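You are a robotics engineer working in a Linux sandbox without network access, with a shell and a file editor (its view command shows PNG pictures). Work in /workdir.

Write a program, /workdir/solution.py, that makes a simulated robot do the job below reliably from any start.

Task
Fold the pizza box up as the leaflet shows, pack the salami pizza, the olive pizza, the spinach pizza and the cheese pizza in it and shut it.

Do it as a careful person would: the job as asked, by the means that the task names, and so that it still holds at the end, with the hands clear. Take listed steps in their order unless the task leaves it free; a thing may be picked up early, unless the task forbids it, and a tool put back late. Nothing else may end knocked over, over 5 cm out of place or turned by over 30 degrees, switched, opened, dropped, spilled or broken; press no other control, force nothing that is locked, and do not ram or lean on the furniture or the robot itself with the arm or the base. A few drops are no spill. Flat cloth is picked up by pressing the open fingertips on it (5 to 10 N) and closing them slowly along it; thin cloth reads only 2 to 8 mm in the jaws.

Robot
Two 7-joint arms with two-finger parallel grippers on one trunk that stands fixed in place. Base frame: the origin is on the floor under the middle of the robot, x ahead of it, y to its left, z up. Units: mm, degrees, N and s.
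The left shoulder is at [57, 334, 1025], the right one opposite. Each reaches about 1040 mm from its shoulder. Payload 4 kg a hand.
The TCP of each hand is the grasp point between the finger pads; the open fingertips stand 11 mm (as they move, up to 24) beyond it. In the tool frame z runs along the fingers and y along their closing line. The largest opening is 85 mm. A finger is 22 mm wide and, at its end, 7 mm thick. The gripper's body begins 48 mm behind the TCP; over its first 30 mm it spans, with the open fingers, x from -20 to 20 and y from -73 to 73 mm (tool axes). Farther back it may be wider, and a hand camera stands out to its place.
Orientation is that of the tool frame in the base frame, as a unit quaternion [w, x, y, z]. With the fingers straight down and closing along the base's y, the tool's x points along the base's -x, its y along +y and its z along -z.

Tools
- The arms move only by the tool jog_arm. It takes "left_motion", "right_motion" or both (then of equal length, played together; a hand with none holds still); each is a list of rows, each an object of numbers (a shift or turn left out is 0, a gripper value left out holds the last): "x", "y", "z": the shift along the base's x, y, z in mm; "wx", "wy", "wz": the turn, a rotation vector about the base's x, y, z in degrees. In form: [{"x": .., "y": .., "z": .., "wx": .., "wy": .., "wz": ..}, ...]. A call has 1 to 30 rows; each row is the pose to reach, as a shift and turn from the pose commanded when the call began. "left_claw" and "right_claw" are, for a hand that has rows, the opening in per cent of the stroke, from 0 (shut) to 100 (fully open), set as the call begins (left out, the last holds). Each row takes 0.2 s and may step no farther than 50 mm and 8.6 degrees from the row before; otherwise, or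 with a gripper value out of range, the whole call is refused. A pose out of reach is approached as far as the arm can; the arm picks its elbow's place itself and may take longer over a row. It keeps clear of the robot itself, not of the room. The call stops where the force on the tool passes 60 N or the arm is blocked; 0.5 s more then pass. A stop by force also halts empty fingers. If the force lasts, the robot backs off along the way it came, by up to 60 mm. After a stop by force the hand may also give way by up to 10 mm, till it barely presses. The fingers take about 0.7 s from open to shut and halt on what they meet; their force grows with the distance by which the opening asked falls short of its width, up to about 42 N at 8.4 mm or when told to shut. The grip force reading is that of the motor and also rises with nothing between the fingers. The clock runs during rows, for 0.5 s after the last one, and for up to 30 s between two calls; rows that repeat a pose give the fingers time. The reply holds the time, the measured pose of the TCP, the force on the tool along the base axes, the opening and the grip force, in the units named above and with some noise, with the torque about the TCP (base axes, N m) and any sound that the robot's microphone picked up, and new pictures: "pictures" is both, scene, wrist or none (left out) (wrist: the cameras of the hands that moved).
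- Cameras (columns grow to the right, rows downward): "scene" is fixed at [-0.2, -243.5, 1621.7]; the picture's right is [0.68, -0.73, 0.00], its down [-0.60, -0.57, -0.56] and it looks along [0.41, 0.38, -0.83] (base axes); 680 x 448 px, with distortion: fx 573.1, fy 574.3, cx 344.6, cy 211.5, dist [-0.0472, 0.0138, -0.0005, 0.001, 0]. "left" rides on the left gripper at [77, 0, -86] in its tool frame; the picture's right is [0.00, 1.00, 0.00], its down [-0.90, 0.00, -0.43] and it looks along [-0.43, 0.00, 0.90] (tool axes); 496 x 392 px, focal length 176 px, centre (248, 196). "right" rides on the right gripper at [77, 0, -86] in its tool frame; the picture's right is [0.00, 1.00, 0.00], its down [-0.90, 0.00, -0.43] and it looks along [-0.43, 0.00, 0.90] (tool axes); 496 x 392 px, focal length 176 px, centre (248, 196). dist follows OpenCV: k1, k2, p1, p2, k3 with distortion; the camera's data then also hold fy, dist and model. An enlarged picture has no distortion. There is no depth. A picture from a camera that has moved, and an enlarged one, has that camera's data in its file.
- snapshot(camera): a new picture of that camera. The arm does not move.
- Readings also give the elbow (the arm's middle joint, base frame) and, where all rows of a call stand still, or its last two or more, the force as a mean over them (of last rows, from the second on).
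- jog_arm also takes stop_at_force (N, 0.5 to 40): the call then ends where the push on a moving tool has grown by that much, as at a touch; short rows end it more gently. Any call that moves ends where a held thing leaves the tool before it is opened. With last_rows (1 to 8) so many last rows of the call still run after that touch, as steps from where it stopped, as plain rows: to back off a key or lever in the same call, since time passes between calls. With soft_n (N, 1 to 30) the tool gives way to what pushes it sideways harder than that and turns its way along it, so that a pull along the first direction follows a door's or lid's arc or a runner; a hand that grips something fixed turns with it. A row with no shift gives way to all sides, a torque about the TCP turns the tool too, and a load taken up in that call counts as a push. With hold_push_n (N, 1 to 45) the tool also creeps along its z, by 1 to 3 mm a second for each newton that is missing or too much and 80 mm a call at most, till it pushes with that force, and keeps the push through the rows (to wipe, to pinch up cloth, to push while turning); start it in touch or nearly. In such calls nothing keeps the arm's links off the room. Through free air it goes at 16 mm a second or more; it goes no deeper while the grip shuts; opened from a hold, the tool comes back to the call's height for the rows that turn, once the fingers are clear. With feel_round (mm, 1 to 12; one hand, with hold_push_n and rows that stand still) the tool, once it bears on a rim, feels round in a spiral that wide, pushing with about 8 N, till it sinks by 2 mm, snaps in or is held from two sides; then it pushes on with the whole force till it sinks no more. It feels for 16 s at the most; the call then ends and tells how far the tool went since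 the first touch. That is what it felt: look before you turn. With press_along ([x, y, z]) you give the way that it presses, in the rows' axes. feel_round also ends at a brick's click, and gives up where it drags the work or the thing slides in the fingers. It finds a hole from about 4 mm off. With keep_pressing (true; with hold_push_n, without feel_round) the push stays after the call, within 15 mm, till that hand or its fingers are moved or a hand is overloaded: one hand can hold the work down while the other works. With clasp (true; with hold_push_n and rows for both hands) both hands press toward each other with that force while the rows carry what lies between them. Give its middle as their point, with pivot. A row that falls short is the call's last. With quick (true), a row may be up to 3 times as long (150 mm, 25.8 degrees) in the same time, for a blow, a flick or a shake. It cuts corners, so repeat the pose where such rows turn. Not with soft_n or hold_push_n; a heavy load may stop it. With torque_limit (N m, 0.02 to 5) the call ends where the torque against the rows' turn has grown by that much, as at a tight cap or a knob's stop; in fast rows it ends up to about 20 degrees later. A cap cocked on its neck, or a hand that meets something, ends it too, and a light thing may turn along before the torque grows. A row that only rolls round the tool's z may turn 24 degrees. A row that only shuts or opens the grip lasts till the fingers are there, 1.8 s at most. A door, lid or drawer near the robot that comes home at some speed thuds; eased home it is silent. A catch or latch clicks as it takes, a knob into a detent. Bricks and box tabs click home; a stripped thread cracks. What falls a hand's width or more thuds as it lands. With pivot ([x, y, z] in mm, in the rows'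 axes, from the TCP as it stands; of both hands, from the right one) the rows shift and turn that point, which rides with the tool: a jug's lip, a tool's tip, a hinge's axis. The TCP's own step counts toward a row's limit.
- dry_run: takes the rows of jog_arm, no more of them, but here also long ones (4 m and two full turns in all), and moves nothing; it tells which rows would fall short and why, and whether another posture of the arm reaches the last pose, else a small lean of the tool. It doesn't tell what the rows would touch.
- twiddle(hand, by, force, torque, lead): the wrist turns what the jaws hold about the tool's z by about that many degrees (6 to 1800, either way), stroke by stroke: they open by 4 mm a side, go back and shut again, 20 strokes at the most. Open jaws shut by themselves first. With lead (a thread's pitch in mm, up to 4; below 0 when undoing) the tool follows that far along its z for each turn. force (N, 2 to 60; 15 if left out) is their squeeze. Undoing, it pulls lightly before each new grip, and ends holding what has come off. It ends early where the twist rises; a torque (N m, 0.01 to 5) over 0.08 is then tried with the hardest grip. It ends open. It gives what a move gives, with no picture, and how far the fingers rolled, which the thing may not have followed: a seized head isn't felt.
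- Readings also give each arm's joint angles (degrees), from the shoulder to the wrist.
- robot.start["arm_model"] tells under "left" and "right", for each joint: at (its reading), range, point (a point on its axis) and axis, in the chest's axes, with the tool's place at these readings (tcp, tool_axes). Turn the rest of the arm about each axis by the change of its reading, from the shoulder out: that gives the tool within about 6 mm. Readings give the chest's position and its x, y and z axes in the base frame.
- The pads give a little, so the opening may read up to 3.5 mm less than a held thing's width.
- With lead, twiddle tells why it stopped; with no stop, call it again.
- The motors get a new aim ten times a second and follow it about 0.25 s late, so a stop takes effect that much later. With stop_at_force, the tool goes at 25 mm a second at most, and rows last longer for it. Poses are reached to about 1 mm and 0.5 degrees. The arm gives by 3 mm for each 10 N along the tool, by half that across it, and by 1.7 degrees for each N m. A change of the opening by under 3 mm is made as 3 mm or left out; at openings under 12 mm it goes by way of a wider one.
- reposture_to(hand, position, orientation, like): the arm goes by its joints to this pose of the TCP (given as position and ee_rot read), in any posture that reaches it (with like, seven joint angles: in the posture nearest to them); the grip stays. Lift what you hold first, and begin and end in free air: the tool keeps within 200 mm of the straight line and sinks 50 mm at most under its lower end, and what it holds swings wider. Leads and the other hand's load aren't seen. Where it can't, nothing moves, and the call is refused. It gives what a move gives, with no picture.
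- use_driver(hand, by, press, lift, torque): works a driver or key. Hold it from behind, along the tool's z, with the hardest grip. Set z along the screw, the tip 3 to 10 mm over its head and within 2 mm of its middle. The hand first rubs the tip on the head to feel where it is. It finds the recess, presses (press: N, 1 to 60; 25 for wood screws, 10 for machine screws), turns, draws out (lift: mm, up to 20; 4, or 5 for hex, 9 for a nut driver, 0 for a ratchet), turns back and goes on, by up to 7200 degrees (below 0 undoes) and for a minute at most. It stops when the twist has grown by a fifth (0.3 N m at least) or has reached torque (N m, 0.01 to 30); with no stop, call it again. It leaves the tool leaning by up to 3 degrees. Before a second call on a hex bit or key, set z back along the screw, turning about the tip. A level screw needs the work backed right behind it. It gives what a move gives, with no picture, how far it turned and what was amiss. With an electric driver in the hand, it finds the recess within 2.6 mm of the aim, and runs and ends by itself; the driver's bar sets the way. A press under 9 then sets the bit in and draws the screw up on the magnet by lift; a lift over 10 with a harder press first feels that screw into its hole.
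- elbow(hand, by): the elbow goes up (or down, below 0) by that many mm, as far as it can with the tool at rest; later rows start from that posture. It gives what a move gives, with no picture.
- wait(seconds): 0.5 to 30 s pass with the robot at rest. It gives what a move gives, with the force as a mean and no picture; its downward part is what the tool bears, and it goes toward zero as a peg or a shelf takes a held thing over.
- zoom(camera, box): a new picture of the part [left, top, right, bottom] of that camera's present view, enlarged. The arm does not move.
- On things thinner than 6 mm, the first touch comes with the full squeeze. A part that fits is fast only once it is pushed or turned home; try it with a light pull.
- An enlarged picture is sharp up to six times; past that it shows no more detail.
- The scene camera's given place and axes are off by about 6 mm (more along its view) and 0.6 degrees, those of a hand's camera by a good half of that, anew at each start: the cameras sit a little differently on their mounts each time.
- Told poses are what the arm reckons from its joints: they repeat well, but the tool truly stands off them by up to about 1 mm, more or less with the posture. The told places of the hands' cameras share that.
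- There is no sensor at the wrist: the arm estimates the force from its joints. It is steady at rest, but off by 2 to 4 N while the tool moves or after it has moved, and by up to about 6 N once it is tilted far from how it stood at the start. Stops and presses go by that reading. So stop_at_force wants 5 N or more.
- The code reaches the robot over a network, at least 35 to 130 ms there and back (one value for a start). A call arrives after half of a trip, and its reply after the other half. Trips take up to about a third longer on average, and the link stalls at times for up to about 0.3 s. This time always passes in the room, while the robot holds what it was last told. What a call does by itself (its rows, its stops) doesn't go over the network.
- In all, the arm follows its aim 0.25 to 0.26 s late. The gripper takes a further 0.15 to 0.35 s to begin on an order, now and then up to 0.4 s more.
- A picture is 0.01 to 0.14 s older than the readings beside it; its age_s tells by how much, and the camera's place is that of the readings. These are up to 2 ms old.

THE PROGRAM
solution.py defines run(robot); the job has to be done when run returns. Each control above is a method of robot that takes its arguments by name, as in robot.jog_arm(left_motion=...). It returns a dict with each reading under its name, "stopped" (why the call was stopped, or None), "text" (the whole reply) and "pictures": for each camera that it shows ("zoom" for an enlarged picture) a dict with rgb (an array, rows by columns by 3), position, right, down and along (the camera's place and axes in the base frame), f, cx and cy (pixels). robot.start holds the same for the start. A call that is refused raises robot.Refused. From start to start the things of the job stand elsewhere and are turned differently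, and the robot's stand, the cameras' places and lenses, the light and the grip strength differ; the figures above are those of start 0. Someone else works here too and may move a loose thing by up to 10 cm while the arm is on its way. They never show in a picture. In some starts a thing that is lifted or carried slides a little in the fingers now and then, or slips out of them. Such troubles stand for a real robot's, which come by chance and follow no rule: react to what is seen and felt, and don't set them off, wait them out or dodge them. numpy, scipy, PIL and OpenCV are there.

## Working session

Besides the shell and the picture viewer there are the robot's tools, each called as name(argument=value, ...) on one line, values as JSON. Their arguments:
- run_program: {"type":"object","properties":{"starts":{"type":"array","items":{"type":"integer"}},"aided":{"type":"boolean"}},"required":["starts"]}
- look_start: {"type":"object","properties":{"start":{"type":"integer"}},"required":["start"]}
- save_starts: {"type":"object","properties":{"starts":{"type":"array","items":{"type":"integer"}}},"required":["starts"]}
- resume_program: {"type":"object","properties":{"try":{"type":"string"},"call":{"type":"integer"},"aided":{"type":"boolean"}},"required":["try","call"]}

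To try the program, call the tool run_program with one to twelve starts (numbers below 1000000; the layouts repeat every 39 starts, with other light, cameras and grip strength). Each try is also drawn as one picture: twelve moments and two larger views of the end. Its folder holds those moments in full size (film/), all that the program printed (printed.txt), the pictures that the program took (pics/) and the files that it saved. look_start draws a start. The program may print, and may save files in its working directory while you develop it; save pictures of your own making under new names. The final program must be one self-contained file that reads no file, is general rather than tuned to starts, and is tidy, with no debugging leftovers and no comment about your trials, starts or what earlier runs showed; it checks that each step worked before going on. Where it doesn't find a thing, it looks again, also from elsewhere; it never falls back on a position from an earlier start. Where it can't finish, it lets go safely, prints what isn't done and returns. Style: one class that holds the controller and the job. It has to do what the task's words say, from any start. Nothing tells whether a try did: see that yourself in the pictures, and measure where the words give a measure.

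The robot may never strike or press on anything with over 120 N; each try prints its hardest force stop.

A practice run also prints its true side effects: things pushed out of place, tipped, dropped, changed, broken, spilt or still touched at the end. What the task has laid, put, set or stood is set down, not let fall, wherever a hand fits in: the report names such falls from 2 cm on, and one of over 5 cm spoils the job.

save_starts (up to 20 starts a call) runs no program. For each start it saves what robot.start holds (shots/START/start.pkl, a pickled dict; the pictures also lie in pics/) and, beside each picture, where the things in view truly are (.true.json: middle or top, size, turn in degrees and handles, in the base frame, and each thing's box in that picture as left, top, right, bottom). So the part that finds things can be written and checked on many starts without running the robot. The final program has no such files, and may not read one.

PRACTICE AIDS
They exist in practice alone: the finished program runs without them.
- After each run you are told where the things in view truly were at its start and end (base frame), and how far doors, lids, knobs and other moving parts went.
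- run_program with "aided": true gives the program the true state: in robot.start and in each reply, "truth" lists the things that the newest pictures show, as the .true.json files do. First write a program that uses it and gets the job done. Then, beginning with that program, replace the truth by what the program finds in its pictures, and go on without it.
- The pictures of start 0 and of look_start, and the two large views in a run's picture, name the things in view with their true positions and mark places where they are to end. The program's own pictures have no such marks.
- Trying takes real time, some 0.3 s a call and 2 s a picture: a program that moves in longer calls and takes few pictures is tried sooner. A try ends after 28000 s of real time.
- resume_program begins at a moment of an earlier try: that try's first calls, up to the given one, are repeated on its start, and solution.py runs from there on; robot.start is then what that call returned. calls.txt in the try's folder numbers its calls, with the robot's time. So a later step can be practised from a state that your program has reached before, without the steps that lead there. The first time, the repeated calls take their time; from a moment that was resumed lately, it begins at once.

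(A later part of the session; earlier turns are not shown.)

```bash
cd /workdir && cat src/e_track.py src/f_fold.py
```

```text
    # ---------------------------------------------------------------- following the box

    def angle(self, name):
        return self.estimate[FOLD[name]]

    def shaped(self, angles):
        """The estimate with some panels at other angles."""
        estimate = self.estimate.copy()
        estimate[[FOLD[name] for name in angles]] = list(angles.values())
        return estimate

    def expect(self, angles):
        """Notes the angles at which panels should now stand."""
        self.estimate = self.shaped(angles)

    def likeliest_angle(self, views, estimate, name):
        """The angle of a panel at which the box's silhouette covers the most card and the least table."""
        trial, expected = estimate.copy(), estimate[FOLD[name]]
        angles, scores = np.r_[expected, np.arange(0, 121, 4)], []
        for angle in angles:
            trial[FOLD[name]] = angle
            scores.append(sum(np.sum(view["kind"] * self.draw(view, trial)) for view in views))
        return angles[np.argmax(scores - 2 * np.abs(angles - expected))]

    def track(self, views, estimate, worked):
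        """Fits the box near an estimate. Gives the fit and its worth: zero if it is not well fixed."""
        spread = self.spread()
        for name in PANELS:
            spread[FOLD[name]] = 12 if name in worked else 4 if estimate[FOLD[name]] > 5 else 0
        fitted = self.fit(views, estimate, spread)[0]
        estimate = np.r_[fitted[:4], estimate[4:]]
        for name in worked:
            estimate[FOLD[name]] = self.likeliest_angle(views, estimate, name)
            spread[FOLD[name]] = 4
        fitted, errors, share = self.fit(views, estimate, spread, (5, 3, 3))
        kept = [X, Y, YAW] + [FOLD[name] for name in worked]
        estimate[kept] = fitted[kept]
        return estimate, share * (max(errors[X], errors[Y], 2 * errors[YAW]) < 1.2)

    def locate(self, hand, *worked, also=None, shapes=()):
        """Finds the box anew, and the angles of the worked panels, from where a hand is and maybe a second stance.

        Shapes are sets of angles that the box may have taken instead of the expected ones.
        """
        views, guesses = [], [self.estimate] + [self.shaped(angles) for angles in shapes]
        if also is not None:
            views = self.look(hand)
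            self.move(hand, also)
        start = self.aim[hand].copy()
        for offset in ((0, 0, 0), (0, 0, 70), (-40, -70 * WORK_LEAN[hand], 110)):
            if any(offset):
                self.move(hand, start + (*offset, 0, 0, 0))
            views = views[-1:] + self.look(hand)
            fits = [self.track(views, guess, worked) for guess in guesses]
            if max(worth for _, worth in fits) < 0.65:
                fits += [self.track(views, found, worked)
                         for guess in guesses for found in self.search(views, guess, 120, 30)]
            estimate, worth = max(fits, key=lambda fit: fit[1])
            if worth >= 0.5:
                self.estimate = estimate
                return
        raise RuntimeError("the box was lost from sight")

    def holds(self, hand, spot):
        return self.holder == hand and np.hypot(*(self.in_box(self.stance(hand))[:2] - spot)) < 28

    def hold(self, hand, spot, other, against=(0, 0), force=42, lean=30):
        """Has one hand pin the card at a spot and takes the other to a place, yaw and lean in the box frame."""
        if self.holds(hand, spot):
            self.move(OTHER[hand], self.at(*other))
            return
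        self.let_go()
        for _ in range(4):
            self.move_both({hand: [self.resting(hand, spot, 110, lean)], OTHER[hand]: [self.at(*other)]}, {hand: 20})
            self.locate(hand)
            if self.angle("back wall") < 5 and self.misplaced(38, 9):
                self.place_box()
                continue
            self.move(hand, self.resting(hand, spot, 110, lean), self.resting(hand, spot, 60, lean))
            self.move(hand, self.resting(hand, spot, -8, lean), step=5, stop_at_force=8)
            if abs(self.stance(hand)[2] - self.resting(hand, spot, CARD, lean)[2]) < 4:
                self.press(hand, force, (*np.multiply(against, 0.35), -1), keep_pressing=True)
                self.holder = hand
                return
            self.shift(hand, (0, 0, 90))
        raise RuntimeError("the card could not be held down")

    def let_go(self):
        if self.holder:
            hand, self.holder = self.holder, None
            self.shift(hand, (0, 0, 32), (0, 0, 32), (0, 0, 115))
            self.settle(hand)

    # ---------------------------------------------------------------- folding

    def lift_edge(self, hand, crease, out, length, yaw, lean, start, to, force):
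        """Presses a pad against a flat panel's cut edge and carries the edge up round its crease."""
        lean = np.array(lean) - 5.5 * out

        def pad(distance, w):
            return self.by_corner(self.at(*(crease + out * distance), w, yaw, lean), 60, 30, out)

        self.move(hand, pad(length + 6, 80), pad(length + 6, 80), opening=60)
        self.move(hand, pad(length + 6, 20), pad(length + 6, 5))
        self.move(hand, pad(length + 6, -5), step=1, stop_at_force=6)
        self.press(hand, force, (*-out, -0.15), rows=8)
        if (self.in_box(self.stance(hand)) - self.in_box(pad(length, 0)))[:2] @ out < -11:
            self.shift(hand, (0, 0, 15), (0, 0, 60))
            return
        arc = start + np.degrees(np.cumsum([1.5, 1.5, 2, 2, 3, 3, 4, 4, 5] + [6] * 10) / length)
        arc = [length * (self.direction(angle) - self.direction(start)) for angle in (*arc[arc < to - 2], to, to)]
        self.shift(hand, *[(*(out * distance), w) for distance, w in arc])
        clear = out * (14 - arc[-1][0])
        self.shift(hand, (*(out * 12), 0), (*clear, 0), (*clear, 50))

    def bend_over(self, hand, crease, out, length, yaw, lean, to, force, dwell):
        """Pushes a raised panel well past upright with the shut fingers, so that its crease sets."""
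        floor = 2 + 11 * np.sin(np.radians(np.hypot(*lean)))

        def tip(distance, w):
            return self.at(*(crease + out * distance), max(w, floor), yaw, lean)

        self.move(hand, tip(length + 15, 80), tip(length + 15, 80), opening=0)
        way = [tip(length + 15, 12), tip(length + 15, 2)]
        for angle in np.r_[15, np.arange(25, to - 4, 12), to, to]:
            cos, sin = self.direction(angle)
            if angle <= 90:
                way.append(tip(length * cos + 1.5 * sin + 10.5, length * sin - 13.5))
            else:
                bulge = np.interp(angle, [120, 135], [1, 0])
                way.append(tip((length - 8) * cos + 1.5 * sin + 6.5 + 6 * bulge,
                               1.5 + (length - 8) * sin - 1.5 * cos - 8 * bulge))
        self.move(hand, *way)
        if force:
            self.press(hand, force)
            self.wait(dwell)
        self.move(hand, tip(-5, 38), tip(35, 45), tip(38, 85))

    def fold(self, name, hand, along, lean, spot, to, least, rest, force=0, dwell=0):
        """Folds a panel up with one hand while the other pins the card at the spot."""
        _, crease, out, outline = PANELS[name]
        out = np.array(out)
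        crease = crease + along * np.abs(out[::-1])
        length = np.max((np.array(outline) - crease) @ out)
        yaw = WORK_YAW[hand] if out[0] else 180
        panel = (hand, crease, out, length, yaw, (0, lean * WORK_LEAN[hand]))
        bends, lowest = 0, 15
        for attempt in range(10):
            self.hold(OTHER[hand], spot, (*(crease - out * 25), 110, *panel[4:]), out)
            self.locate(hand, name, also=self.at(*(crease + out * 55), 110, *panel[4:]))
            if not self.holds(OTHER[hand], spot):
                continue
            if self.angle(name) >= least - 2 * max(bends - 1, 0):
                self.expect({name: min(self.angle(name), rest + 3)})
                return
            if self.angle(name) < lowest:
                self.lift_edge(*panel, self.angle(name), 52, (15, 13, 17)[attempt % 3])
                self.expect({name: 22})
                lowest = 15
            else:
                self.bend_over(*panel, to + 3 * bends, force and force + 3 * bends, dwell)
                self.expect({name: rest})
                bends, lowest = bends + 1, 22
        raise RuntimeError("the %s would not stand" % name)

    def tuck_ear(self, name, hand, lean, spot):
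        """Sweeps an ear inward with one finger and pinches it against its side wall."""
        across = 1 if name.startswith("far") else -1
        along = PANELS[name][2][1]
        lean = lean * WORK_LEAN[hand]

        def jaws(inner, v, opening, w=16):
            return self.at(across * (inner + opening / 2), along * v + np.tan(np.radians(lean)) * (16 - w),
                           w - self.shortening(opening), WORK_YAW[hand], (0, lean))

        sweep = []
        for angle in range(0, 140, 15):
            cos, sin = self.direction(angle)
            sweep.append((91.5 - 30 * sin + 1.5 * cos + 12.5 * np.clip((100 - angle) / 20, 0, 1),
                          93.2 + 30 * cos + 1.5 * sin + 11 * np.clip(angle / 10, -1, 1)))
        for attempt in range(6):
            self.hold(OTHER[hand], spot, (across * 25, along * 85, 110, WORK_YAW[hand], (0, lean)))
            self.locate(hand, PANELS[name][0], name)
            if not self.holds(OTHER[hand], spot):
                continue
            if attempt and self.angle(name) > 60:
                self.expect({name: 95})
                return
            self.move(hand, jaws(131, 112, 10, 75), jaws(131, 112, 10, 75), opening=10)
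            self.move(hand, jaws(131, 112, 10), jaws(118, 112, 10), jaws(*sweep[0], 10), step=25)
            self.move(hand, *[jaws(*point, 42) for point in sweep[:1] + sweep], jaws(69, 79, 42), step=20, opening=42)
            self.move(hand, *[jaws(85.5, 78, 6)] * 8, opening=6)
            self.move(hand, *[jaws(79.5, 78, 18)] * 3, jaws(79.5, 78, 18, 75), opening=18)
            self.expect({name: 95})
        raise RuntimeError("the %s would not stay in" % name)

    def lift_front(self, spot):
        """Raises the inner wall off the table, so that a finger fits under it."""
        for attempt in range(5):
            self.hold("left", spot, (0, -210, 110, 0), (0, -1))
            self.locate("right", "inner wall")
            if not self.holds("left", spot):
                continue
            if self.angle("inner wall") > 18:
                return
            self.lift_edge("right", np.array([0, -148]), np.array([0, -1]), 49, 0, (0, 0), 0, 66, (15, 13, 17)[attempt % 3])
            self.expect({"inner wall": 32})
        raise RuntimeError("the front wall could not be lifted")

    def roll_front(self):
        """Pushes the front wall up and rolls the inner wall over it. Ends with the fingers astride both."""

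        def finger(v, w, offset, lean=0):
            return self.by_corner(self.at(-45, v - 96.6, w + 1.5, 0, (0, lean)), 42, offset, (0, 1))

        way = [finger(-116, 20, 28), finger(-112, 1.5, 28)]
        for wall, bend in ((0, 20), (2, 35), (5, 50), (10, 65), (20, 70), (35, 72), (50, 75)):
            cos, sin = self.direction(wall + bend)
            v, w = MIRROR * (48.1 * self.direction(wall) + 6.6 * self.direction(wall + bend / 5))
            if wall + bend <= 90:
                way.append(finger(v - 46 * cos - 1.5 * sin - 5, max(w + 46 * sin - 13, 1), 28))
            else:
                bulge = np.interp(wall + bend, [120, 135], [1, 0])
                way.append(finger(v - 39 * cos - 1.5 * sin - 6 * bulge, w + 39 * sin - 1.5 * cos - 8 * bulge, 28))
        for v, w, lean in ((-6, 75, 10), (10, 73, 18), (22, 68, 24), (29, 61, 26), (32, 54, 26),
                           (33, 46, 24), (33, 38, 18), (32, 30, 10), (31, 24, 3)):
            way += [finger(v, w, 21, lean)] * 2
        self.move("right", finger(-116, 60, 28), finger(-116, 60, 28), opening=42)
        self.move("right", *way)
        self.move("right", *[self.at(-45, -87.6, w, 0) for w in (20, 14, 14, 14, 8, 6, 6)], opening=26)
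        self.move("right", *[self.at(-45, -92.6, 6, 0)] * 3, opening=14)

    def latch_front(self):
        """Presses the wall's top down while the other hand guides the tabs over their slots."""
        self.let_go()
        top = [self.at(60, v, w, 270, (-20, 0)) for v, w in ((-40, 110), (-92, 85), (-92, 62))]
        self.move("left", *top, opening=0)
        self.clicks = 0
        for attempt in range(4):
            self.press("left", 25)
            self.press("left", 45, (0, 0.1, -1), rows=10, keep_pressing=True)
            for opening in (0, 13):
                self.move("right", *[self.at(-45, -93.3, 6, 0)] * 4, opening=opening)
            if self.clicks:
                break
            self.shift("left", (0, 0, 25), (0, 0, 25))
            self.settle("left")
            self.move("left", self.at(45, -92 - 3 * (-1) ** attempt, 62, 270, (-20, 0)))
        self.shift("left", (0, 0, 25), (0, 0, 25), (0, 40, 70))
        self.settle("left")
        self.move("left", self.resting("left", DRAG_SPOTS["left"], 130), opening=20)
        self.move("right", *[self.at(-45, -93.3, 6, 0)] * 3, self.at(-45, -93.3, 75, 0),
                  self.at(-20, -60, 130, 0, (0, 15)), opening=34)

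    def fold_front(self):
        """Steps 4 and 5 of the leaflet: the front wall, and the inner wall with its tabs."""
        self.lift_front((0, 35))
        self.roll_front()
        self.latch_front()
        self.expect({"near side": 89.5, "far side": 89.5, "near front ear": 90, "far front ear": 90,
                     "front wall": 90, "wall top": 90, "inner wall": 90})
        self.locate("right", "front wall")
        if self.angle("front wall") < 80:
            raise RuntimeError("the front wall did not latch")

    @staticmethod
    def on_lid(wall, crease, along, inward):
        """The (v, w) of a place along the lid and inward of it, at these angles of back wall and lid crease."""
        way = PizzaBoxJob.direction(wall + crease)
        return (96.6, 1.5) + 48.1 * PizzaBoxJob.direction(wall) + along * way + inward * MIRROR * way[::-1]

    def raise_lid(self):
        """Step 7 of the leaflet: lifts the lid by a wing, then pushes it upright till the back crease sets."""

        def on_wing(wall, inward=16):
            return self.at(87.4 - 0.14 * inward, *self.on_lid(wall, 0, 125, inward), 270, (8, wall - 35))

        def behind(wall):
            return self.at(0, *self.on_lid(wall, 0, 183.3, -1.5) + (11, -22), 270)

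        for _ in range(7):
            wall = self.angle("back wall")
            self.hold("right", (0, -35), (60, 300, 130 + 3 * wall, 270, (0, -15)), force=25, lean=35)
            self.locate("left", "back wall", also=self.at(-20, 170, 130 + 3 * wall, 270, (0, -15)))
            wall = self.angle("back wall")
            if not self.holds("right", (0, -35)):
                continue
            if wall > 28:
                self.let_go()
                return
            if wall < 9:
                self.move("left", on_wing(wall, 90), on_wing(wall, 90), on_wing(wall), opening=34)
                self.move("left", *[on_wing(wall)] * 3, opening=0)
                self.move("left", *map(on_wing, (10, 20, 30, 40, 52, 45, 35, 25, 15, 15)), step=20)
                self.move("left", *[on_wing(15)] * 3, on_wing(15, 90), opening=34)
                self.expect({"back wall": 14})
            else:
                self.move("left", self.at(0, 385, 170, 270), self.at(0, 365, 25, 270), opening=0)
                self.move("left", *map(behind, np.linspace(wall, 99, 15)), step=25)
                self.wait(15)
                self.move("left", *map(behind, range(90, 39, -10)), self.at(0, 330, 260, 270), step=25)
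                self.expect({"back wall": 40})
        raise RuntimeError("the lid could not be raised")
```

```bash
cd /workdir && cat src/g_pizza.py src/h_job.py
```

```text
    # ---------------------------------------------------------------- seeing the pizzas

    @staticmethod
    def outside(points, size, radius=0.0):
        """How far points lie outside of a rectangle with rounded corners that is centred on the origin."""
        beyond = np.abs(points) - size / 2 + radius
        return np.linalg.norm(np.maximum(beyond, 0), axis=-1) + np.minimum(beyond.max(-1), 0) - radius

    def axes(self, yaw):
        cos, sin = self.direction(yaw)
        return np.array([[cos, sin], [-sin, cos]])

    @staticmethod
    def grid(reach, step):
        steps = np.arange(-reach, reach + step / 2, step)
        return np.stack(np.meshgrid(steps, steps, indexing="ij"), -1)

    def rectify(self, view, image, pose, points):
        """An image's values at a grid of points that lie level in the frame of a pose [x, y, z, yaw]."""
        places = pose[:3] + points @ np.c_[self.axes(pose[3]), [0, 0]]
        return self.sample(image.astype(np.float32), self.project(view, places, self.estimate)[0])

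    def pizza_pattern(self, points):
        """Weights for points in a pizza's frame: positive on the cheese's margin, negative on the sauce round it."""
        distance = self.outside(points, CHEESE, 7)
        inner, outer = np.exp(-((distance + 2) / 1.3) ** 2), np.exp(-((distance - 1.5) / 1.1) ** 2)
        return inner / inner.sum() - outer / outer.sum()

    @staticmethod
    def yellowness(view):
        red, green, blue = np.moveaxis(view["colour"], 2, 0)
        return np.sqrt(np.clip(green - blue, 0.02, None)) * np.clip(2.5 * green / red - 0.6, 0.2, 1.3)

    def fit_pizza(self, view, pose):
        """Refines the pose of a pizza's top. Gives it with the contrast that the pattern found."""
        points = self.grid(38, 1.0)
        weights, image = self.pizza_pattern(points), self.yellowness(view)
        best = -np.inf
        for step in (2, 2, 1, 1, 1, 0.5, 0.5, 0.25):
            for way in np.r_[np.eye(4), -np.eye(4)][[X, X + 4, Y, Y + 4, YAW, YAW + 4]] * step:
                while (contrast := np.sum(weights * self.rectify(view, image, pose + way, points))) > best:
                    pose, best = pose + way, contrast
        return pose, best

    def topping(self, view, pose):
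        """Names the pizza at a pose. Gives None unless it shows cheese with sauce round it, and no finger."""
        points = self.grid(38, 1.0)
        distance = self.outside(points, CHEESE, 7)
        colour = self.rectify(view, view["colour"], pose, points) + 1e-3
        top, rim = colour[distance < -3], colour[np.abs(distance - 2) < 1]
        yellow = top[:, 1] - top[:, 2]
        cheese = np.median(top[yellow >= np.percentile(yellow, 60)], axis=0)
        sauce = np.percentile(rim[:, 1] / rim[:, 0], 25)
        hidden = np.mean(top.min(1) > 0.8 * top.max(1)) > 0.025
        if hidden or cheese[1] - cheese[2] < 0.28 * cheese[0] or not sauce / 0.92 < cheese[1] / cheese[0] < 0.85:
            return None
        red, green, _ = np.log(top / cheese).T
        dark = red <= np.percentile(red, 6)
        if np.percentile(green - red, 12) < -0.33:
            return "salami"
        if red[dark].mean() > -0.35:
            return "cheese"
        return "spinach" if np.mean((green - red)[dark]) > 0.05 else "olive"

    @staticmethod
    def apart(one, other):
        return np.hypot(*np.subtract(one[:2], other[:2]))

    def find_pizzas(self, view, middle, reach):
        """The names and poses of the pizzas whose tops lie level with a place and within reach of it."""
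        points = self.grid(reach + 40, 1.25)
        level = self.rectify(view, self.yellowness(view), np.r_[middle[:3], 0], points)
        yaws = np.arange(-90, 90, 6.0)
        scores = np.array([cv2.filter2D(level, -1, self.pizza_pattern(self.grid(45, 1.25) @ self.axes(yaw).T))
                           for yaw in yaws])
        score, found = scores.max(0) * (np.abs(points).max(2) < reach), []
        for _ in range(10):
            peak = np.unravel_index(np.argmax(score), score.shape)
            if score[peak] < 0.08:
                break
            score[np.linalg.norm(points - points[peak], axis=2) < 30] = 0
            yaw = yaws[np.argmax(scores[:, peak[0], peak[1]])]
            pose, contrast = self.fit_pizza(view, np.r_[middle[:2] + points[peak], middle[2], yaw])
            name = self.topping(view, pose)
            if name and contrast > 0.11 and all(self.apart(pose, other) > 45 for _, other in found):
                found.append((name, pose))
        return found

    def inside(self, pose):
        return np.abs(self.in_box(pose)[:2]).max() < 75

    def see_pizzas(self, middle, reach):
        """Looks round a place with the right hand. Notes where pizzas lie, and gives their names and poses."""
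        view, seen = self.look("right")[0], []
        points = self.grid(50, 2.5)
        around = np.abs(self.outside(points, PIZZA) - 9) < 4
        for name, pose in self.find_pizzas(view, middle, reach):
            on_table = np.mean(self.rectify(view, view["kind"], pose, points)[around] < -0.5) > 0.68
            top = self.estimate[Z] + CHEESE_HEIGHT + (CARD if self.inside(pose) else 0 if on_table else BOARD)
            ray = pose[:3] - view["position"]
            pose = self.fit_pizza(view, pose + np.r_[ray * (top - pose[2]) / ray[2], 0])[0]
            self.pizzas = [other for other in self.pizzas if self.apart(pose, other) > 45] + [pose]
            seen.append((name, pose))
        return seen

    def see_again(self, pose, reach):
        """The pose of the pizza that lay at a pose, or None if it is no longer there."""
        return next((seen for _, seen in self.see_pizzas(pose, reach) if self.apart(seen, pose) < 25), None)

    # ---------------------------------------------------------------- packing

    def over(self, place, w, yaw, lean=0):
        """The stance at a height over a place, with the fingers leaning toward the camera's side."""
        return np.r_[place[:2], self.estimate[Z] + w, yaw, -lean * self.direction(yaw)]

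    def lean_over(self, place, yaw, lean=0):
        """The lean, near a given one, with which the right hand can work at a place."""
        for change in sorted(range(-16, 17, 2), key=abs):
            if all(self.reaches("right", self.over(place, w, yaw, lean + change)) for w in (5, CARRY)):
                return lean + change
        raise RuntimeError("a place was out of reach")

    def new_in_box(self):
        """The poses of the pizzas that lie in the box besides those already packed."""
        self.move("right", self.at(0, -40, 150, -90, (0, self.least_lean("right", 0, (0, -40, 150)))), opening=0)
        self.pizzas = []
        return [pose for _, pose in self.see_pizzas(self.at(0, 0, CARD + CHEESE_HEIGHT, 0), 130) if self.inside(pose)
                and all(self.apart(self.in_box(pose), slot) > 20 for slot in SLOTS[:self.packed])]

    def seek(self, name):
        """Looks for a pizza over the board and round it. Gives its pose."""
        board = np.array([self.board[X] + 45, self.board[Y] - 95, self.estimate[Z] + BOARD + CHEESE_HEIGHT])
        for offset in ((25, 0), (25, 90), (-45, -20), (90, -20)):
            place = board + (*offset, 0)
            self.move("right", np.r_[self.aim["right"][:2], self.estimate[Z] + 170, self.aim["right"][3:]],
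                      self.over(place, 170, 0))
            self.pizzas = []
            loose = [pizza for pizza in self.see_pizzas(place - (25, 0, 0), 220) if not self.inside(pizza[1])]
            loose.sort(key=lambda pizza: pizza[0] != name)
            if loose and (loose[0][0] == name or len(loose) + self.packed == len(PIZZAS)):
                return loose[0][1]
        raise RuntimeError("the %s pizza was not found" % name)

    def finger_room(self, pose, endwise):
        """The gap to the other pizzas and the box's walls when the fingers just pass a pizza's sides, or its ends."""
        pad = self.grid(0.5, 0.1).reshape(-1, 2) * (22, 8) + (0, PIZZA[1 - endwise] / 2 + 4)
        points = pose[:2] + np.r_[pad, -pad] @ self.axes(pose[3] + 90 * endwise)
        walls = np.abs(self.outside((points - self.estimate[:2]) @ self.turn()[:2, :2], np.array([183, 186]))) - 7
        return min([walls.min()] + [self.outside((points - other[:2]) @ self.axes(other[3]).T, PIZZA).min()
                                    for other in self.pizzas if self.apart(pose, other) > 30])

    def pick(self, pose):
        """Grips a pizza lightly, by its ends if its sides are hemmed in. Tells how, or None if it was missed."""
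        for _ in range(4):
            rooms = [self.finger_room(pose, endwise) for endwise in (0, 1)]
            endwise = int(rooms[0] < 6 and rooms[1] > rooms[0])
            yaw = (pose[3] - 90 * endwise + 135) % 180 - 135
            lean, width = self.lean_over(pose, yaw), PIZZA[1 - endwise]
            level = pose[2] - self.estimate[Z] - CHEESE_HEIGHT
            for w, reach, leeway in ((CARRY, 110, 7), (level + 26, 50, 3)):
                self.move("right", self.over(pose, w, yaw, lean), opening=width + np.clip(rooms[endwise], 6, 14))
                before, pose = pose, self.see_again(pose, reach)
                if pose is None or np.linalg.norm(pose[:3] - before[:3]) > leeway:
                    break
            else:
                break
            self.move("right", self.over(before, CARRY, yaw, lean))
            if pose is None:
                return None
        else:
            return None
        yaw += (pose[3] - 90 * endwise - yaw + 90) % 180 - 90
        grasp = self.over(pose, level + 6 - self.shortening(width), yaw, lean)
        self.move("right", grasp + (0, 0, 20, 0, 0, 0))
        if self.move("right", grasp, step=4, stop_at_force=6) and self.aim["right"][2] > grasp[2] + 3:
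            self.move("right", self.over(pose, CARRY, yaw, lean))
            return None
        self.move("right", *[grasp] * 4, opening=width - 6)
        self.load = {"pose": pose, "grasp": grasp, "level": level, "width": width, "lean": lean}
        return "ends" if endwise else "sides"

    def release(self):
        width, self.load = self.load["width"], None
        self.move("right", *[self.aim["right"]] * 3, opening=width + 7)
        self.shift("right", (0, 0, 25), (0, 0, CARRY))

    def make_room(self):
        """Sets a pizza that is held by its ends a little aside, so that the fingers fit beside it."""
        pose, grasp = self.load["pose"], self.load["grasp"]
        shifts = [np.r_[shift, 0, 0] for shift in self.grid(16, 4.0).reshape(-1, 2) @ self.axes(pose[3])]
        shift = max(shifts, key=lambda shift: min(self.finger_room(pose + shift, 0), 12)
                    + min(self.finger_room(pose + shift, 1), 6) - np.linalg.norm(shift) / 10)
        self.move("right", *[grasp + (*shift[:2] * share, rise, 0, 0, 0)
                             for share, rise in ((0, 4), (1, 4), (1, 0), (1, 0))], step=6)

    def in_hand(self):
        """Where the held pizza's middle is from the fingertips, or None if the hand has lost it."""
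        grasp, view = self.load["grasp"], self.look("right")[0]
        turn = self.orientation(self.aim["right"]) * self.orientation(grasp).inv()
        expected = self.aim["right"][:3] + turn.apply(self.load["pose"][:3] - grasp[:3])
        found = self.find_pizzas(view, expected, 20)
        if found or self.reply["right_grip_force"] > 0.8:
            return (found[0][1] if found else expected)[:2] - self.aim["right"][:2]
        return None

    def set_in_box(self):
        """Carries the held pizza to the next free place in the box and sets it down, unless it is lost on the way."""

        def above(u, v):
            place, yaw = self.at(u, v, 0, 0), self.estimate[YAW] - 90
            return self.over(place, CARRY, yaw, self.lean_over(place, yaw, self.load["lean"]))

        u, v = SLOTS[self.packed]
        drop = CARRY + self.estimate[Z] + self.load["level"] - self.load["grasp"][2] - CARD
        self.shift("right", (0, 0, 10), (0, 0, CARRY - self.load["level"] - 3))
        if self.in_hand() is None:
            return False
        for _ in range(3):
            self.move("right", above(u, abs(v)), step=30)
            self.locate("right")
            self.move("right", above(u, v), step=30)
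            offset = self.in_hand()
            if offset is None:
                return False
            high = self.aim["right"] - (*offset, 0, 0, 0, 0)
            low = high - (0, 0, drop, 0, 0, 0)
            self.move("right", high, low + (0, 0, 24, 0, 0, 0), step=20)
            if self.in_hand() is None:
                return False
            if not self.move("right", low, low, step=4, stop_at_force=7) or self.aim["right"][2] < low[2] + 14:
                return True
            self.move("right", high, step=20)
        raise RuntimeError("the pizza found no room in the box")

    def pack(self, name):
        """Brings a pizza into the box. One that slipped from the hand is taken up again and set down."""
        set_down = False
        for _ in range(8):
            new = self.new_in_box()
            if set_down and any(self.apart(self.in_box(pose), SLOTS[self.packed]) < 12 for pose in new):
                self.packed += 1
                return
            grip = self.pick(new[0] if new else self.seek(name))
            set_down = grip == "sides" and self.set_in_box()
            if grip == "ends":
                self.make_room()
            if grip:
                self.release()
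        raise RuntimeError("the %s pizza could not be packed" % name)

    # ---------------------------------------------------------------- shutting the box

    def shut_lid(self):
        """Step 8 of the leaflet. Tells whether the lid went all the way down.

        The open left hand swings the lid over with one finger and keeps the back wall upright with the other.
        The right hand first backs the box, then tucks the flap in and presses the lid home.
        """

        def front(v, w):
            return self.at(0, *((v, w) - 11 * self.direction(35)), -90, (0, 35))

        def back(place, finger, lean):
            tips = place + finger * 42.5 * self.direction(-lean)
            return self.at(0, *(tips - 13 * self.direction(90 - lean)), 180, (0, -lean))

        def pushing(wall, crease, along, lean):
            return back(self.on_lid(wall, crease, along, -4), 1, lean)

        def ajar(angle):
            return back((95.5, np.interp(angle, [30, 70], [44, 38])), -1, angle + 4.5)

        self.move_both({"left": [self.at(0, 380, 270, 180, (0, -30))],
                        "right": [self.at(0, -110, 130, -90, (0, 35))]}, {"left": 85, "right": 0})
        self.locate("right", shapes=LID_SHAPES)
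        self.move_both({"left": [self.at(0, 380, 270, 180, (0, -30)), pushing(30, 0, 172, 30)],
                        "right": [front(-125, 90), front(-110, 30)]})
        self.move("right", front(-99.5, 28), step=10)
        self.move("left", pushing(40, 0, 170, 33), pushing(55, 0, 165, 45), pushing(66, 3, 140, 62),
                  back((150, 36), -1, 74.5), ajar(70), ajar(70), step=15)
        self.move("left", *map(ajar, (63, 56, 50, 44, 38, 33, 28, 24, 21, 18, 18)))
        self.move("right", front(-120, 40), front(-120, 80), step=20)
        self.move("right", front(-97, 77), front(-81, 72), front(-81, 72), step=6)
        tuck = ((16.5, -80.5, 68), (15, -80.5, 66), (13, -80.5, 64.5), (11, -81.5, 64.5), (9, -83, 64.5),
                (7, -85, 64.5), (6, -88, 64.5), (6, -100, 66))
        self.move_both({"left": [ajar(angle) for angle, _, _ in tuck], "right": [front(v, w) for _, v, w in tuck]})
        self.move("right", front(-135, 66), front(-135, 120), front(-50, 120), front(-50, 92), step=20)
        self.press("right", 10, rows=20)
        level = self.in_box(self.stance("right"))[2] - 11 * np.sin(np.radians(35))
        self.shift("left", (0, 5, 10), (0, 30, 100), (0, 180, 230))
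        self.shift("right", (0, 0, 10), (0, 0, 100), step=10)
        return level < 54

    def lid_is_down(self):
        """Looks across the box from its near side: a lid that stood open would hide the table beyond its rim."""
        self.move("right", self.at(-110, -150, 170, -90, (0, 30)))
        self.locate("right", shapes=LID_SHAPES)
        view, strip = self.look("right")[0], self.grid(1, 0.1)
        rim = self.estimate[:4] + (0, 0, 50, 0)
        return all(self.rectify(view, view["free"] & (view["kind"] <= 0), rim, middle + strip * size).mean() > 0.6
                   for middle, size in (((99.5, -60), (2.5, 20)), ((0, 112), (60, 5))))

    def shut(self):
        for _ in range(3):
            pressed = self.shut_lid()
            self.wait(5)
            if self.lid_is_down() and pressed:
                return
        raise RuntimeError("the lid would not stay shut")

    # ---------------------------------------------------------------- the whole job

    def place_blank(self):
        self.take_postures()
        self.choose_place(self.survey())
        self.place_box(touching=True)

    def place_tray(self):
        """Slides the tray toward the board, so that there is table under all of the lid."""
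        self.place = max(self.board[X] - 18, 340), min(max(self.board[Y] + 132, 90), self.board[Y] + 225)
        self.let_go()
        self.place_box()

    def tuck_near_back_ear(self):
        """The hand must not lean over the ear's crease, so it is left to the one that reaches it upright."""
        if self.reaches("right", self.at(-110, 135, 16, 0, (0, 5))):
            self.tuck_ear("near back ear", "right", 5, (0, 225))
        else:
            lean = self.least_lean("left", 10, (-140, 108, 16), (-89, 78, 16))
            self.tuck_ear("near back ear", "left", lean, (-8, -25))

    def steps(self):
        """The steps of the leaflet in their order. The flap is left springy, as it has to keep the lid shut."""
        side = {"to": 142, "least": 81, "rest": 86, "force": 14, "dwell": 12}
        wing = {"to": 148, "least": 85, "rest": 94, "force": 13, "dwell": 3}
        return [
            ("lay the blank square", self.place_blank),
            ("fold the near side", partial(self.fold, "near side", "right", -35, 15, (8, 25), **side)),
            ("fold the far side", partial(self.fold, "far side", "left", 35, 15, (-8, -25), **side)),
            ("tuck the far back ear", partial(self.tuck_ear, "far back ear", "left", 10, (-8, -25))),
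            ("tuck the near back ear", self.tuck_near_back_ear),
            ("tuck the near front ear", partial(self.tuck_ear, "near front ear", "right", 15, (0, 225))),
            ("tuck the far front ear", partial(self.tuck_ear, "far front ear", "right", 22, (0, 225))),
            ("fold and latch the front wall", self.fold_front),
            ("slide the tray to the board", self.place_tray),
            ("fold the far wing", partial(self.fold, "far wing", "left", 265, 15, (0, 190), **wing)),
            ("fold the flap", partial(self.fold, "flap", "left", 0, 0, (0, 190), to=115, least=48, rest=59)),
            ("fold the near wing", partial(self.fold, "near wing", "right", 215, 25, (0, 280), **wing)),
            ("raise the lid", self.raise_lid),
            *[("pack the %s pizza" % name, partial(self.pack, name)) for name in PIZZAS],
            ("shut the lid", self.shut)]

    def draw_back(self):
        """Sets down what is held, lets go and takes both hands up, clear of everything."""
        self.holder = None
        self.settle(*HANDS)
        if self.load:
            with contextlib.suppress(RuntimeError, self.robot.Refused):
                down = self.aim["right"].copy()
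                down[2] = self.estimate[Z] + 3
                self.move("right", down, step=5, stop_at_force=6)
            self.load = None
        for hand in HANDS:
            with contextlib.suppress(RuntimeError, self.robot.Refused):
                rise = max(self.estimate[Z] + 150 - self.aim[hand][2], 0)
                self.shift(hand, *[(0, 0, 0)] * 3, (0, 0, rise), opening=self.reply[hand + "_opening"] + 14)
        self.settle(*HANDS)

    def attempt(self, name, step):
        """Does a step, and begins it anew from free air if it goes wrong. Tells whether it worked."""
        for again in range(3):
            try:
                if again:
                    self.take_postures()
                step()
                return True
            except (RuntimeError, self.robot.Refused) as trouble:
                print("Could not %s: %s." % (name, trouble))
                self.draw_back()
        return False

    def run(self):
        steps = self.steps()
        while steps and self.attempt(*steps[0]):
            steps.pop(0)
        if steps:
            print("Not done: %s." % ", ".join(name for name, _ in steps))
        else:
            print("Done: the box is folded, packed and shut.")
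```

```bash
cd /workdir && cat src/z_dev.py src/build.py dev/lg.sh dev/sum.py tmp/off.py tmp/t10.py tmp/sub.py dev/all.py dev/s4.py; ls runs | tail -30; ls shots | wc -l
```

```text
# ======================= development harness (not part of the final program)
import pickle, time, traceback, builtins
np.set_printoptions(precision=1, suppress=True, linewidth=220)
_log = open('log.txt', 'w')
def print(*a):
    _log.write(' '.join(map(str, a)) + '\n'); _log.flush()
    if a and str(a[0]).startswith(('Not done', 'Done', 'SUM', 'Could not')): builtins.print(*a)
class Spy:
    def __init__(s, robot):
        s.robot = robot; s.Refused = robot.Refused; s.start = robot.start; s.n = CALL0; s.T = {}; s.job = None; s.pic = 0
        if 'left_position' not in s.start: s.start = s.wait(seconds=.5)
    def truth(s, r):
        tr = r.get('truth')
        if not tr: return
        if isinstance(tr, dict): tr = tr.get('things', tr)
        out = []
        for t in tr:
            o = s.T.get(t['name']); s.T[t['name']] = t
            if 'now' in t and abs(t['now'] - s.T.get('_' + t['name'], 0)) > .95:
                s.T['_' + t['name']] = t['now']
                out.append('%s=%.0f' % (t['name'][10:].replace('left ', 'N').replace('right ', 'F').replace(' ', '_'), t['now']))
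            if 'tilt' in t and o and (np.abs(np.subtract(o['centre'], t['centre'])).max() > 1.5 or abs(o['yaw'] - t['yaw']) > 1 or o['tilt'] != t['tilt']):
                out.insert(0, '%s %s y%s t%s' % (t['name'], [int(x) for x in t['centre']], t['yaw'], t['tilt']))
        if out: print('      T:', ' '.join(dict.fromkeys(out)))
    def __getattr__(s, name):
        def call(**k):
            import sys
            f = sys._getframe(1); tags = []
            while f and len(tags) < 1:
                if f.f_code.co_name not in ('move_both', 'move', 'shift', 'press', 'wait', 'look', '<listcomp>', '<lambda>', 'locate'): tags.append(f.f_code.co_name)
                f = f.f_back
            try: r = getattr(s.robot, name)(**k)
            except s.Refused as e:
                print('REFUSED', tags, e); raise
            s.n += 1; j = s.job
            if name == 'jog_arm' and j:
                keep = j.reply; j.reply = r; msg = ''
                for h in HANDS:
                    if h + '_motion' in k:
                        st = j.stance(h); msg += '%s %s F%s o%.1f g%.0f ' % (h[0].upper(), np.r_[j.in_box(st), st[3] - j.estimate[YAW], st[4:] @ j.turn()[:2, :2]], j.force(h), r[h + '_opening'], r[h + '_grip_force'])
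                j.reply = keep
                extra = [l for l in r['text'].split('\n') if not l.startswith(('time_s', 'left_', 'right_', 'chest', 'truth', 'stops so far', 'left joints', 'right joints'))]
                extra = re.sub(r'the force on the tool changed by as much.*', 'touch', ' | '.join(extra)).replace('the held thing left the tool; the commanded pose is now the measured one', 'LEFT')
                print('#%d %.0fs %s' % (s.n, r['time_s'], tags[0]), msg, extra[:220])
            s.truth(r)
            return r
        return call
class Dev(PizzaBoxJob):
    def make_view(s, hand, picture):
        v = super().make_view(hand, picture); s.robot.pic += 1
        rec = dict(hand=hand, picture=dict(picture, rgb=cv2.imencode('.png', picture['rgb'])[1]), reply={k: x for k, x in s.reply.items() if k not in ('pictures', 'truth')},
                   aim=s.aim, estimate=s.estimate.copy(), T=dict(s.robot.T), call=s.robot.n, state=s.state())
        pickle.dump(rec, open('v%03d.pkl' % s.robot.n, 'wb')); v['call'] = s.robot.n
        return v
    def state(s):
        return {k: x for k, x in vars(s).items() if k not in ('robot', 'reply', 'rims', 'steps')}
    def report(s, tag=''):
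        T = s.robot.T; b = T.get('pizza box'); e = s.estimate; out = []
        for n, i in FOLD.items():
            t = T.get('pizza box ' + n.replace('near', 'left').replace('far', 'right').replace('wing', 'lid wing').replace('flap', 'lid flap'))
            if (t and abs(t['now'] - e[i]) > 2) or (not t and abs(e[i]) > 1 and not b): out.append('%s %.0f(%s)' % (n, e[i], t and round(t['now'])))
        print('   E#%d' % s.robot.n, tag, e[:4], 'err', b and e[:4] - [*b['centre'][:2], 740, b['yaw']], ', '.join(out))
    def calibrate(s, views, table=None):
        ok = super().calibrate(views, table); s.report('calib %s L%s R%s' % (ok, np.round(s.estimate[MOUNT['left']], 2), np.round(s.estimate[MOUNT['right']], 2))); return ok
    def track(s, views, estimate, worked):
        r = super().track(views, estimate, worked); s.worth = getattr(s, 'worth', []) + [round(float(r[1]), 2)]; return r
    def locate(s, hand, *worked, **k):
        s.worth = []
        try: super().locate(hand, *worked, **k)
        finally: s.report('%s %s %s' % (hand[0].upper(), s.worth, ' '.join('[%s %.0f]' % (n, s.angle(n)) for n in worked)))
        s.mark()
    def see_pizzas(s, middle, reach):
        r = super().see_pizzas(middle, reach); T = [t for n, t in s.robot.T.items() if n.endswith(' pizza')]; out = []
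        for n, p in r:
            t = min(T, key=lambda t: s.apart(p, t['centre'])) if T else None
            out.append('%s%s %s' % (n, '(!%s)' % t['name'] if t and t['name'] != n + ' pizza' else '', np.r_[p[:3] - t['centre'] - (0, 0, 6), (p[3] - t['yaw']) % 180 - 90] if t else p))
        print('   P#%d' % s.robot.n, '; '.join(out)); return r
    def in_hand(s):
        r = super().in_hand(); print('   H#%d' % s.robot.n, r, s.reply['right_grip_force']); return r
    def lid_is_down(s):
        r = super().lid_is_down(); print('   LID', r); return r
    def attempt(s, name, step):
        s.mark(); print('STEP', s.robot.n, name); return super().attempt(name, step)
    def mark(s):
        pickle.dump(s.state(), open('state%03d.pkl' % s.robot.n, 'wb'))
def run(robot):
    spy = Spy(robot); job = Dev(spy); spy.job = job; vars(job).update(STATE or {}); t0 = time.time()
    try: script(job)
    except Exception: print(traceback.format_exc()); builtins.print(traceback.format_exc().splitlines()[-1])
    print('real time', time.time() - t0, 'cpu', time.process_time())
"""build.py script.py [run call]  -> dev solution;  build.py final -> tidy solution"""
import sys,glob,pickle,base64
parts=sorted(glob.glob('/workdir/src/[a-y]_*.py'))
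src=''.join(open(p).read() for p in parts).rstrip()+'\n'
if sys.argv[1]=='final':
    src+='\n\ndef run(robot):\n    PizzaBoxJob(robot).run()\n'
else:
    call=0; state=None
    if len(sys.argv)>3:
        call=int(sys.argv[3]); state=pickle.load(open(glob.glob('/workdir/runs/%s*/state%03d.pkl'%(sys.argv[2],call))[0],'rb'))
    src+=open('/workdir/src/z_dev.py').read()+'CALL0=%d\nimport base64\nSTATE=pickle.loads(base64.b64decode(%r))\n'%(call,base64.b64encode(pickle.dumps(state)))+open('/workdir/dev/'+sys.argv[1]).read()
open('/workdir/solution.py','w').write(src); compile(src,'s','exec')
#!/bin/bash
# lg.sh RUN_startN from to [width]
awk -v a=$2 -v b=$3 'BEGIN{n=a} { if (match($0,/^#[0-9]+/)) n=substr($0,2,RLENGTH-1)+0; else if (NR==1) n=0; if (n>=a && n<=b) print }' /workdir/runs/$1/log.txt | if [ -z "$P" ]; then sed -E 's/(cheese|spinach|olive|salami) pizza \[[^]]*\] y[-0-9.]+ t[0-9]+ ?//g'; else cat; fi | sed -E 's/ +/ /g; s/\[ /[/g; s/ \]/]/g; s/ -?0\.[0-9]? -?0\.[0-9]?\]/]/g' | grep -v "^ T: *$" | cut -c1-${4:-200}
import sys,re,glob
for d in sorted(glob.glob('/workdir/runs/%s_*'%sys.argv[1])):
    L=open(d+'/log.txt').read().split('\n'); out=[]; last=None; mx=0; low=1
    for l in L:
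        m=re.match(r'#(\d+) (\d+)s (\w+)',l)
        if m and m.group(3) not in('hold','let_go','lift_off','hover','touch_down') and m.group(3)!=last: out.append('%s%s'%(m.group(3)[:6],m.group(1)))
        if m: last=m.group(3)
        m=re.match(r'\s+E#(\d+) [LR] \[([^\]]*)\] (\[([a-z ]+) (-?\d+)\])?.*err \[([^\]]*)\](.*)',l)
        if m:
            e=[abs(float(x)) for x in m.group(6).split()]; w=[float(x) for x in m.group(2).split(',')]
            if m.group(3):
                t=re.search(m.group(4)+r' -?\d+\((-?\d+)\)',m.group(7)); out.append('<%s%s>'%(m.group(5),'/'+t.group(1) if t else ''))
            if max(e[0],e[1])>2.5 or len(w)>1: out.append('!E%s(%.1f,%s)'%(m.group(1),max(e[:2]),w))
    print(d[-11:],' '.join(out))
import pickle,json,glob,time,sys
exec(''.join(open(p).read() for p in sorted(glob.glob('/workdir/src/[a-y]_*.py'))))
np.set_printoptions(precision=1,suppress=True,linewidth=200)
class Rb: pass
def load(run,n,j=None):
    rec=pickle.load(open('/workdir/runs/%s/v%03d.pkl'%(run,n),'rb'))
    r=Rb(); r.start=rec['reply']; k=PizzaBoxJob(r); vars(k).update(rec['state']); k.estimate=rec['estimate'].copy()
    pic=dict(rec['picture'],rgb=cv2.imdecode(rec['picture']['rgb'],1))
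    v=k.make_view(rec['hand'],pic); v['rgb']=pic['rgb']
    return k,v,rec
def overlay(j,v,e):
    im=np.clip(v['colour']*200,0,255).astype(np.uint8)[:,:,::-1].copy(); im[~v['free']]//=2; im[~v['free'],0]+=60
    c,p,n=j.contour(v,e); c2,p2,n2,_=j.find_edges(v,e,3)
    for q in p: im[int(q[1]+.5),int(q[0]+.5)]=(0,0,255)
    for q in p2: im[int(q[1]+.5),int(q[0]+.5)]=(0,255,0)
    return im
import sys; sys.path.insert(0,'/workdir/tmp')
from off import *
ims=[]
for s in (10,28,17,1):
    fs=sorted(glob.glob('/workdir/runs/047_start%d/v*.pkl'%s))[:2]
    row=[]
    for f in fs[:1]:
        j,v,rec=load('047_start%d'%s,int(f[-7:-4]))
        k=np.zeros(v['kind'].shape+(3,),np.uint8); k[v['kind']>0]=(0,128,255); k[v['kind']<0]=(255,255,255)
        row+=[v['rgb'][:,:,::-1],k]
    ims.append(np.vstack(row))
cv2.imwrite('/workdir/tmp/a.png',cv2.resize(np.hstack(ims),None,fx=.75,fy=.75,interpolation=cv2.INTER_AREA))
def sub(path, old, new, count=1):
    path='/workdir/src/'+path; s=open(path).read(); assert old in s, (path, old[:70]); open(path,'w').write(s.replace(old,new,count))
def script(j):
    j.run()
def script(j):
    j.pizzas=[]; j.packed=4
    S=j.steps; j.steps=lambda:S()[17:]
    j.run()
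038_start7
038_start9
039_start30
039_start35
039_start7
039_start9
040_start30
040_start35
040_start7
040_start9
041_start30
041_start35
041_start7
041_start9
042_start27
042_start30
042_start35
042_start9
043_start30
044_start30
045_start30
046_start30
047_start1
047_start10
047_start11
047_start16
047_start17
047_start24
047_start28
047_start36
39
```

```bash
cd /workdir && grep -n "STEP\|Could not\|Not done" runs/047_start36/log.txt | head -40; grep -n "STEP\|Could not\|Not done" runs/047_start11/log.txt | tail -14
```

```text
1:STEP 0 lay the blank square
31:STEP 38 fold the near side
61:STEP 72 fold the far side
96:STEP 109 tuck the far back ear
110:STEP 120 tuck the near back ear
125:STEP 131 tuck the near front ear
147:STEP 150 tuck the far front ear
162:STEP 161 fold and latch the front wall
204:STEP 199 slide the tray to the board
216:STEP 210 fold the far wing
248:STEP 244 fold the flap
271:STEP 271 fold the near wing
303:STEP 308 raise the lid
331:STEP 344 pack the salami pizza
362:STEP 377 pack the olive pizza
435:Could not pack the olive pizza: the olive pizza could not be packed.
441:Could not pack the olive pizza: it found no way there; nothing moved.
447:Could not pack the olive pizza: it found no way there; nothing moved.
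450:Not done: pack the olive pizza, pack the spinach pizza, pack the cheese pizza, shut the lid.
192:STEP 188 slide the tray to the board
205:STEP 200 fold the far wing
235:STEP 234 fold the flap
258:STEP 261 fold the near wing
290:STEP 298 raise the lid
318:STEP 334 pack the salami pizza
360:STEP 377 pack the olive pizza
389:STEP 410 pack the spinach pizza
419:STEP 443 pack the cheese pizza
449:STEP 476 shut the lid
532:Could not shut the lid: the lid would not stay shut.
617:Could not shut the lid: the lid would not stay shut.
701:Could not shut the lid: the lid would not stay shut.
704:Not done: shut the lid.
```

```bash
cd /workdir && P=1 dev/lg.sh 047_start36 377 470 230
```

```text
#378 606s new_in_box R [0.2 -39.9 150.1 -89.9] F[1.4 1. 0.6] o0.0 g35 
 P#380 salami [-0.6 0.2]
#381 611s seek R [61.8 -239. 169.3 -2.5] F[0.7] o0.0 g35 
 P#383 olive [0.6 0.2]; cheese [0.9 0.2]
#384 615s pick R [37.9 -185.1 68.5 5.9] F[0.5] o65.2 g0 
 P#386 olive [0.9 -0.]
#387 617s pick R [38.3 -183.4 36.6 5.9] F[-0.7] o65.2 g0 
 P#389 olive [0.4 -0.]
#390 619s pick R [38.3 -184.2 31.1 5.4] F[-0.9 1.1 0.5] o65.2 g0 
#391 622s pick R [37.6 -183.3 11.9 5.4] F[-1.] o65.2 g0 
#392 624s pick R [37.6 -183.2 11.9 5.4] F[-0.2 1.6 0.3] o42.8 g0 
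#393 625s set_in_box R [37.8 -183.1 19.8 5.4] F[-0.6] o46.3 g0 stopped in row 1 (right hand): LEFT
#394 626s set_in_box R [37.2 -183.7 67.4 5.4] F[-0.5] o44.8 g0 
 T: olive pizza [530, -3, 806] y-82.0 t0
 H#396 [0. 0.] 1.0
#397 631s set_in_box R [-36.7 42. 68. -89.6] F[0.3 0.2 -1.1] o44.8 g1 
 T: olive pizza [446, 219, 806] y-177.0 t0
 E#399 R [0.96] [484.1 179.3 739.8 2.3] err [-0.9 -0.7] near back ear 95(93), far back ear 95(92)
#400 633s set_in_box R [-35.2 42.3 68.2 -90.2] F[0.2 0.5 -1.] o44.8 g1 
 H#402 None 0.8
#403 636s release R [-35.2 42.2 68.4 -90.1] F[0.3] o57.5 g0 
 T: olive pizza [447, 220, 753] y-178.0 t0
#404 637s release R [-35.6 41.8 135.6 -90.1] F[0.5 1.8 -0.1] o57.5 g0 
#405 639s new_in_box R [-0. -40.5 149.7 -89.9] F[-0.3 1.7 -0.7] o0.0 g34 
 P#407 salami [-0.7 0.1]; olive [-2.9 -0.9]
#408 642s pick R [-38.7 41.7 68.5 -90.1] F[-0.2 1. -1.6] o64.0 g0 
 P#410 salami [0.1 0.1]; olive [1.8 -0.7]
#411 644s pick R [-33.5 41.1 27.9 -90.1] F[1.5] o64.0 g0 
 P#413 
#414 646s pick R [-33.4 41.4 68.2 -90.1] F[-1.2 1.1 -1.2] o64.0 g0 
#415 648s new_in_box R [-1.2 -40.2 149.5 -89.9] F[0.4] o0.0 g34 
 P#417 salami [-0.7 0.3]; olive [-2.9 -0.7]
#418 651s pick R [-38.2 41.8 67.9 -89.6] F[1.3 -1. 0.2] o64.0 g0 
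 P#420 salami [0.6 -0.4]; olive [2.3 -0.9]
#421 654s pick R [-34. 41.2 28.1 -89.1] F[-0.2] o64.0 g0 
 P#423 
#424 656s pick R [-33.7 41.1 66.1 -89.6] F[1.1 -0.4 -1.2] o64.0 g0 
#425 658s new_in_box R [-0.1 -40.4 148.3 -90.2] F[0.1] o0.0 g34 
 P#427 salami [-0.7 0.3]; olive [1.1 -0.7]
#428 661s pick R [-33.6 42.2 69.1 -90.9] F[0.4] o61.6 g0 
 P#430 salami [0.1 -0.2]; olive [1.8 -0.7]
#431 664s pick R [-33.1 41.1 30.3 -90.9] F[-0.] o61.6 g0 
 P#433 
#434 666s pick R [-34.3 41.6 66.4 -90.9] F[-0.3 -0.3 -2.2] o61.6 g0 
#435 667s new_in_box R [0.1 -39.8 150.6 -89.9] F[0.5 0.1 -1.] o0.0 g35 
 P#437 salami [-0.7 0.3]; olive [-3.2 -0.7]
#438 671s pick R [-38.8 41. 68.5 -90.6] F[-0.2] o63.1 g0 
 P#440 salami [0.3 0.1]; olive [2.1 -0.4]
#441 673s pick R [-32.6 40.6 28.9 -90.4] F[-1.1 1.1 -0.6] o63.1 g0 
 P#443 
#444 675s pick R [-33.7 41.8 68.5 -90.6] F[-0.8 -0.3 -1.9] o63.1 g0 
#445 677s new_in_box R [-0.4 -40. 150.2 -90.4] F[0.1 0.9 -1.] o0.0 g33 
 P#447 salami [-0.7 0.1]; olive [-3.2 -0.7]
#448 680s pick R [-39.6 41.4 67.7 -90.1] F[-0.6] o63.6 g0 
 P#450 salami [0.3 0.1]; olive [2.1 -0.7]
#451 682s pick R [-32.2 42.7 31.3 -90.1] F[-0.8 1.3 0.1] o63.6 g0 
 P#453 
#454 684s pick R [-34.2 41.2 68.2 -90.1] F[0.8 0.5 -1.1] o63.6 g0 
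#455 686s new_in_box R [0.2 -40.3 150.3 -89.8] F[-0.1 1.7 0.4] o0.0 g36 
 P#457 salami [-0.4 0.1]; olive [-2.7 -0.7]
#458 689s pick R [-38.9 41.3 67.5 -89.6] F[1.1] o64.4 g0 
 P#460 salami [0.1 0.1]; olive [2.1 -0.4]
#461 692s pick R [-33.6 42.7 29.3 -89.6] F[-1.2 0.7 -1.4] o64.4 g0 
 P#463 
#464 695s pick R [-33.4 41.2 68. -89.6] F[-0.1 1.4 -1.3] o64.4 g0 
#465 696s new_in_box R [0.1 -40.6 149.5 -90.1] F[0.4 1. 0.6] o0.0 g31 
 P#467 salami [-0.7 0.6]; olive [-2.9 -0.4]
#468 699s pick R [-38.4 41.9 67.8 -89.6] F[-0.4] o63.6 g0 
 P#470 salami [0.3 0.1]; olive [2.3 -0.4]
```

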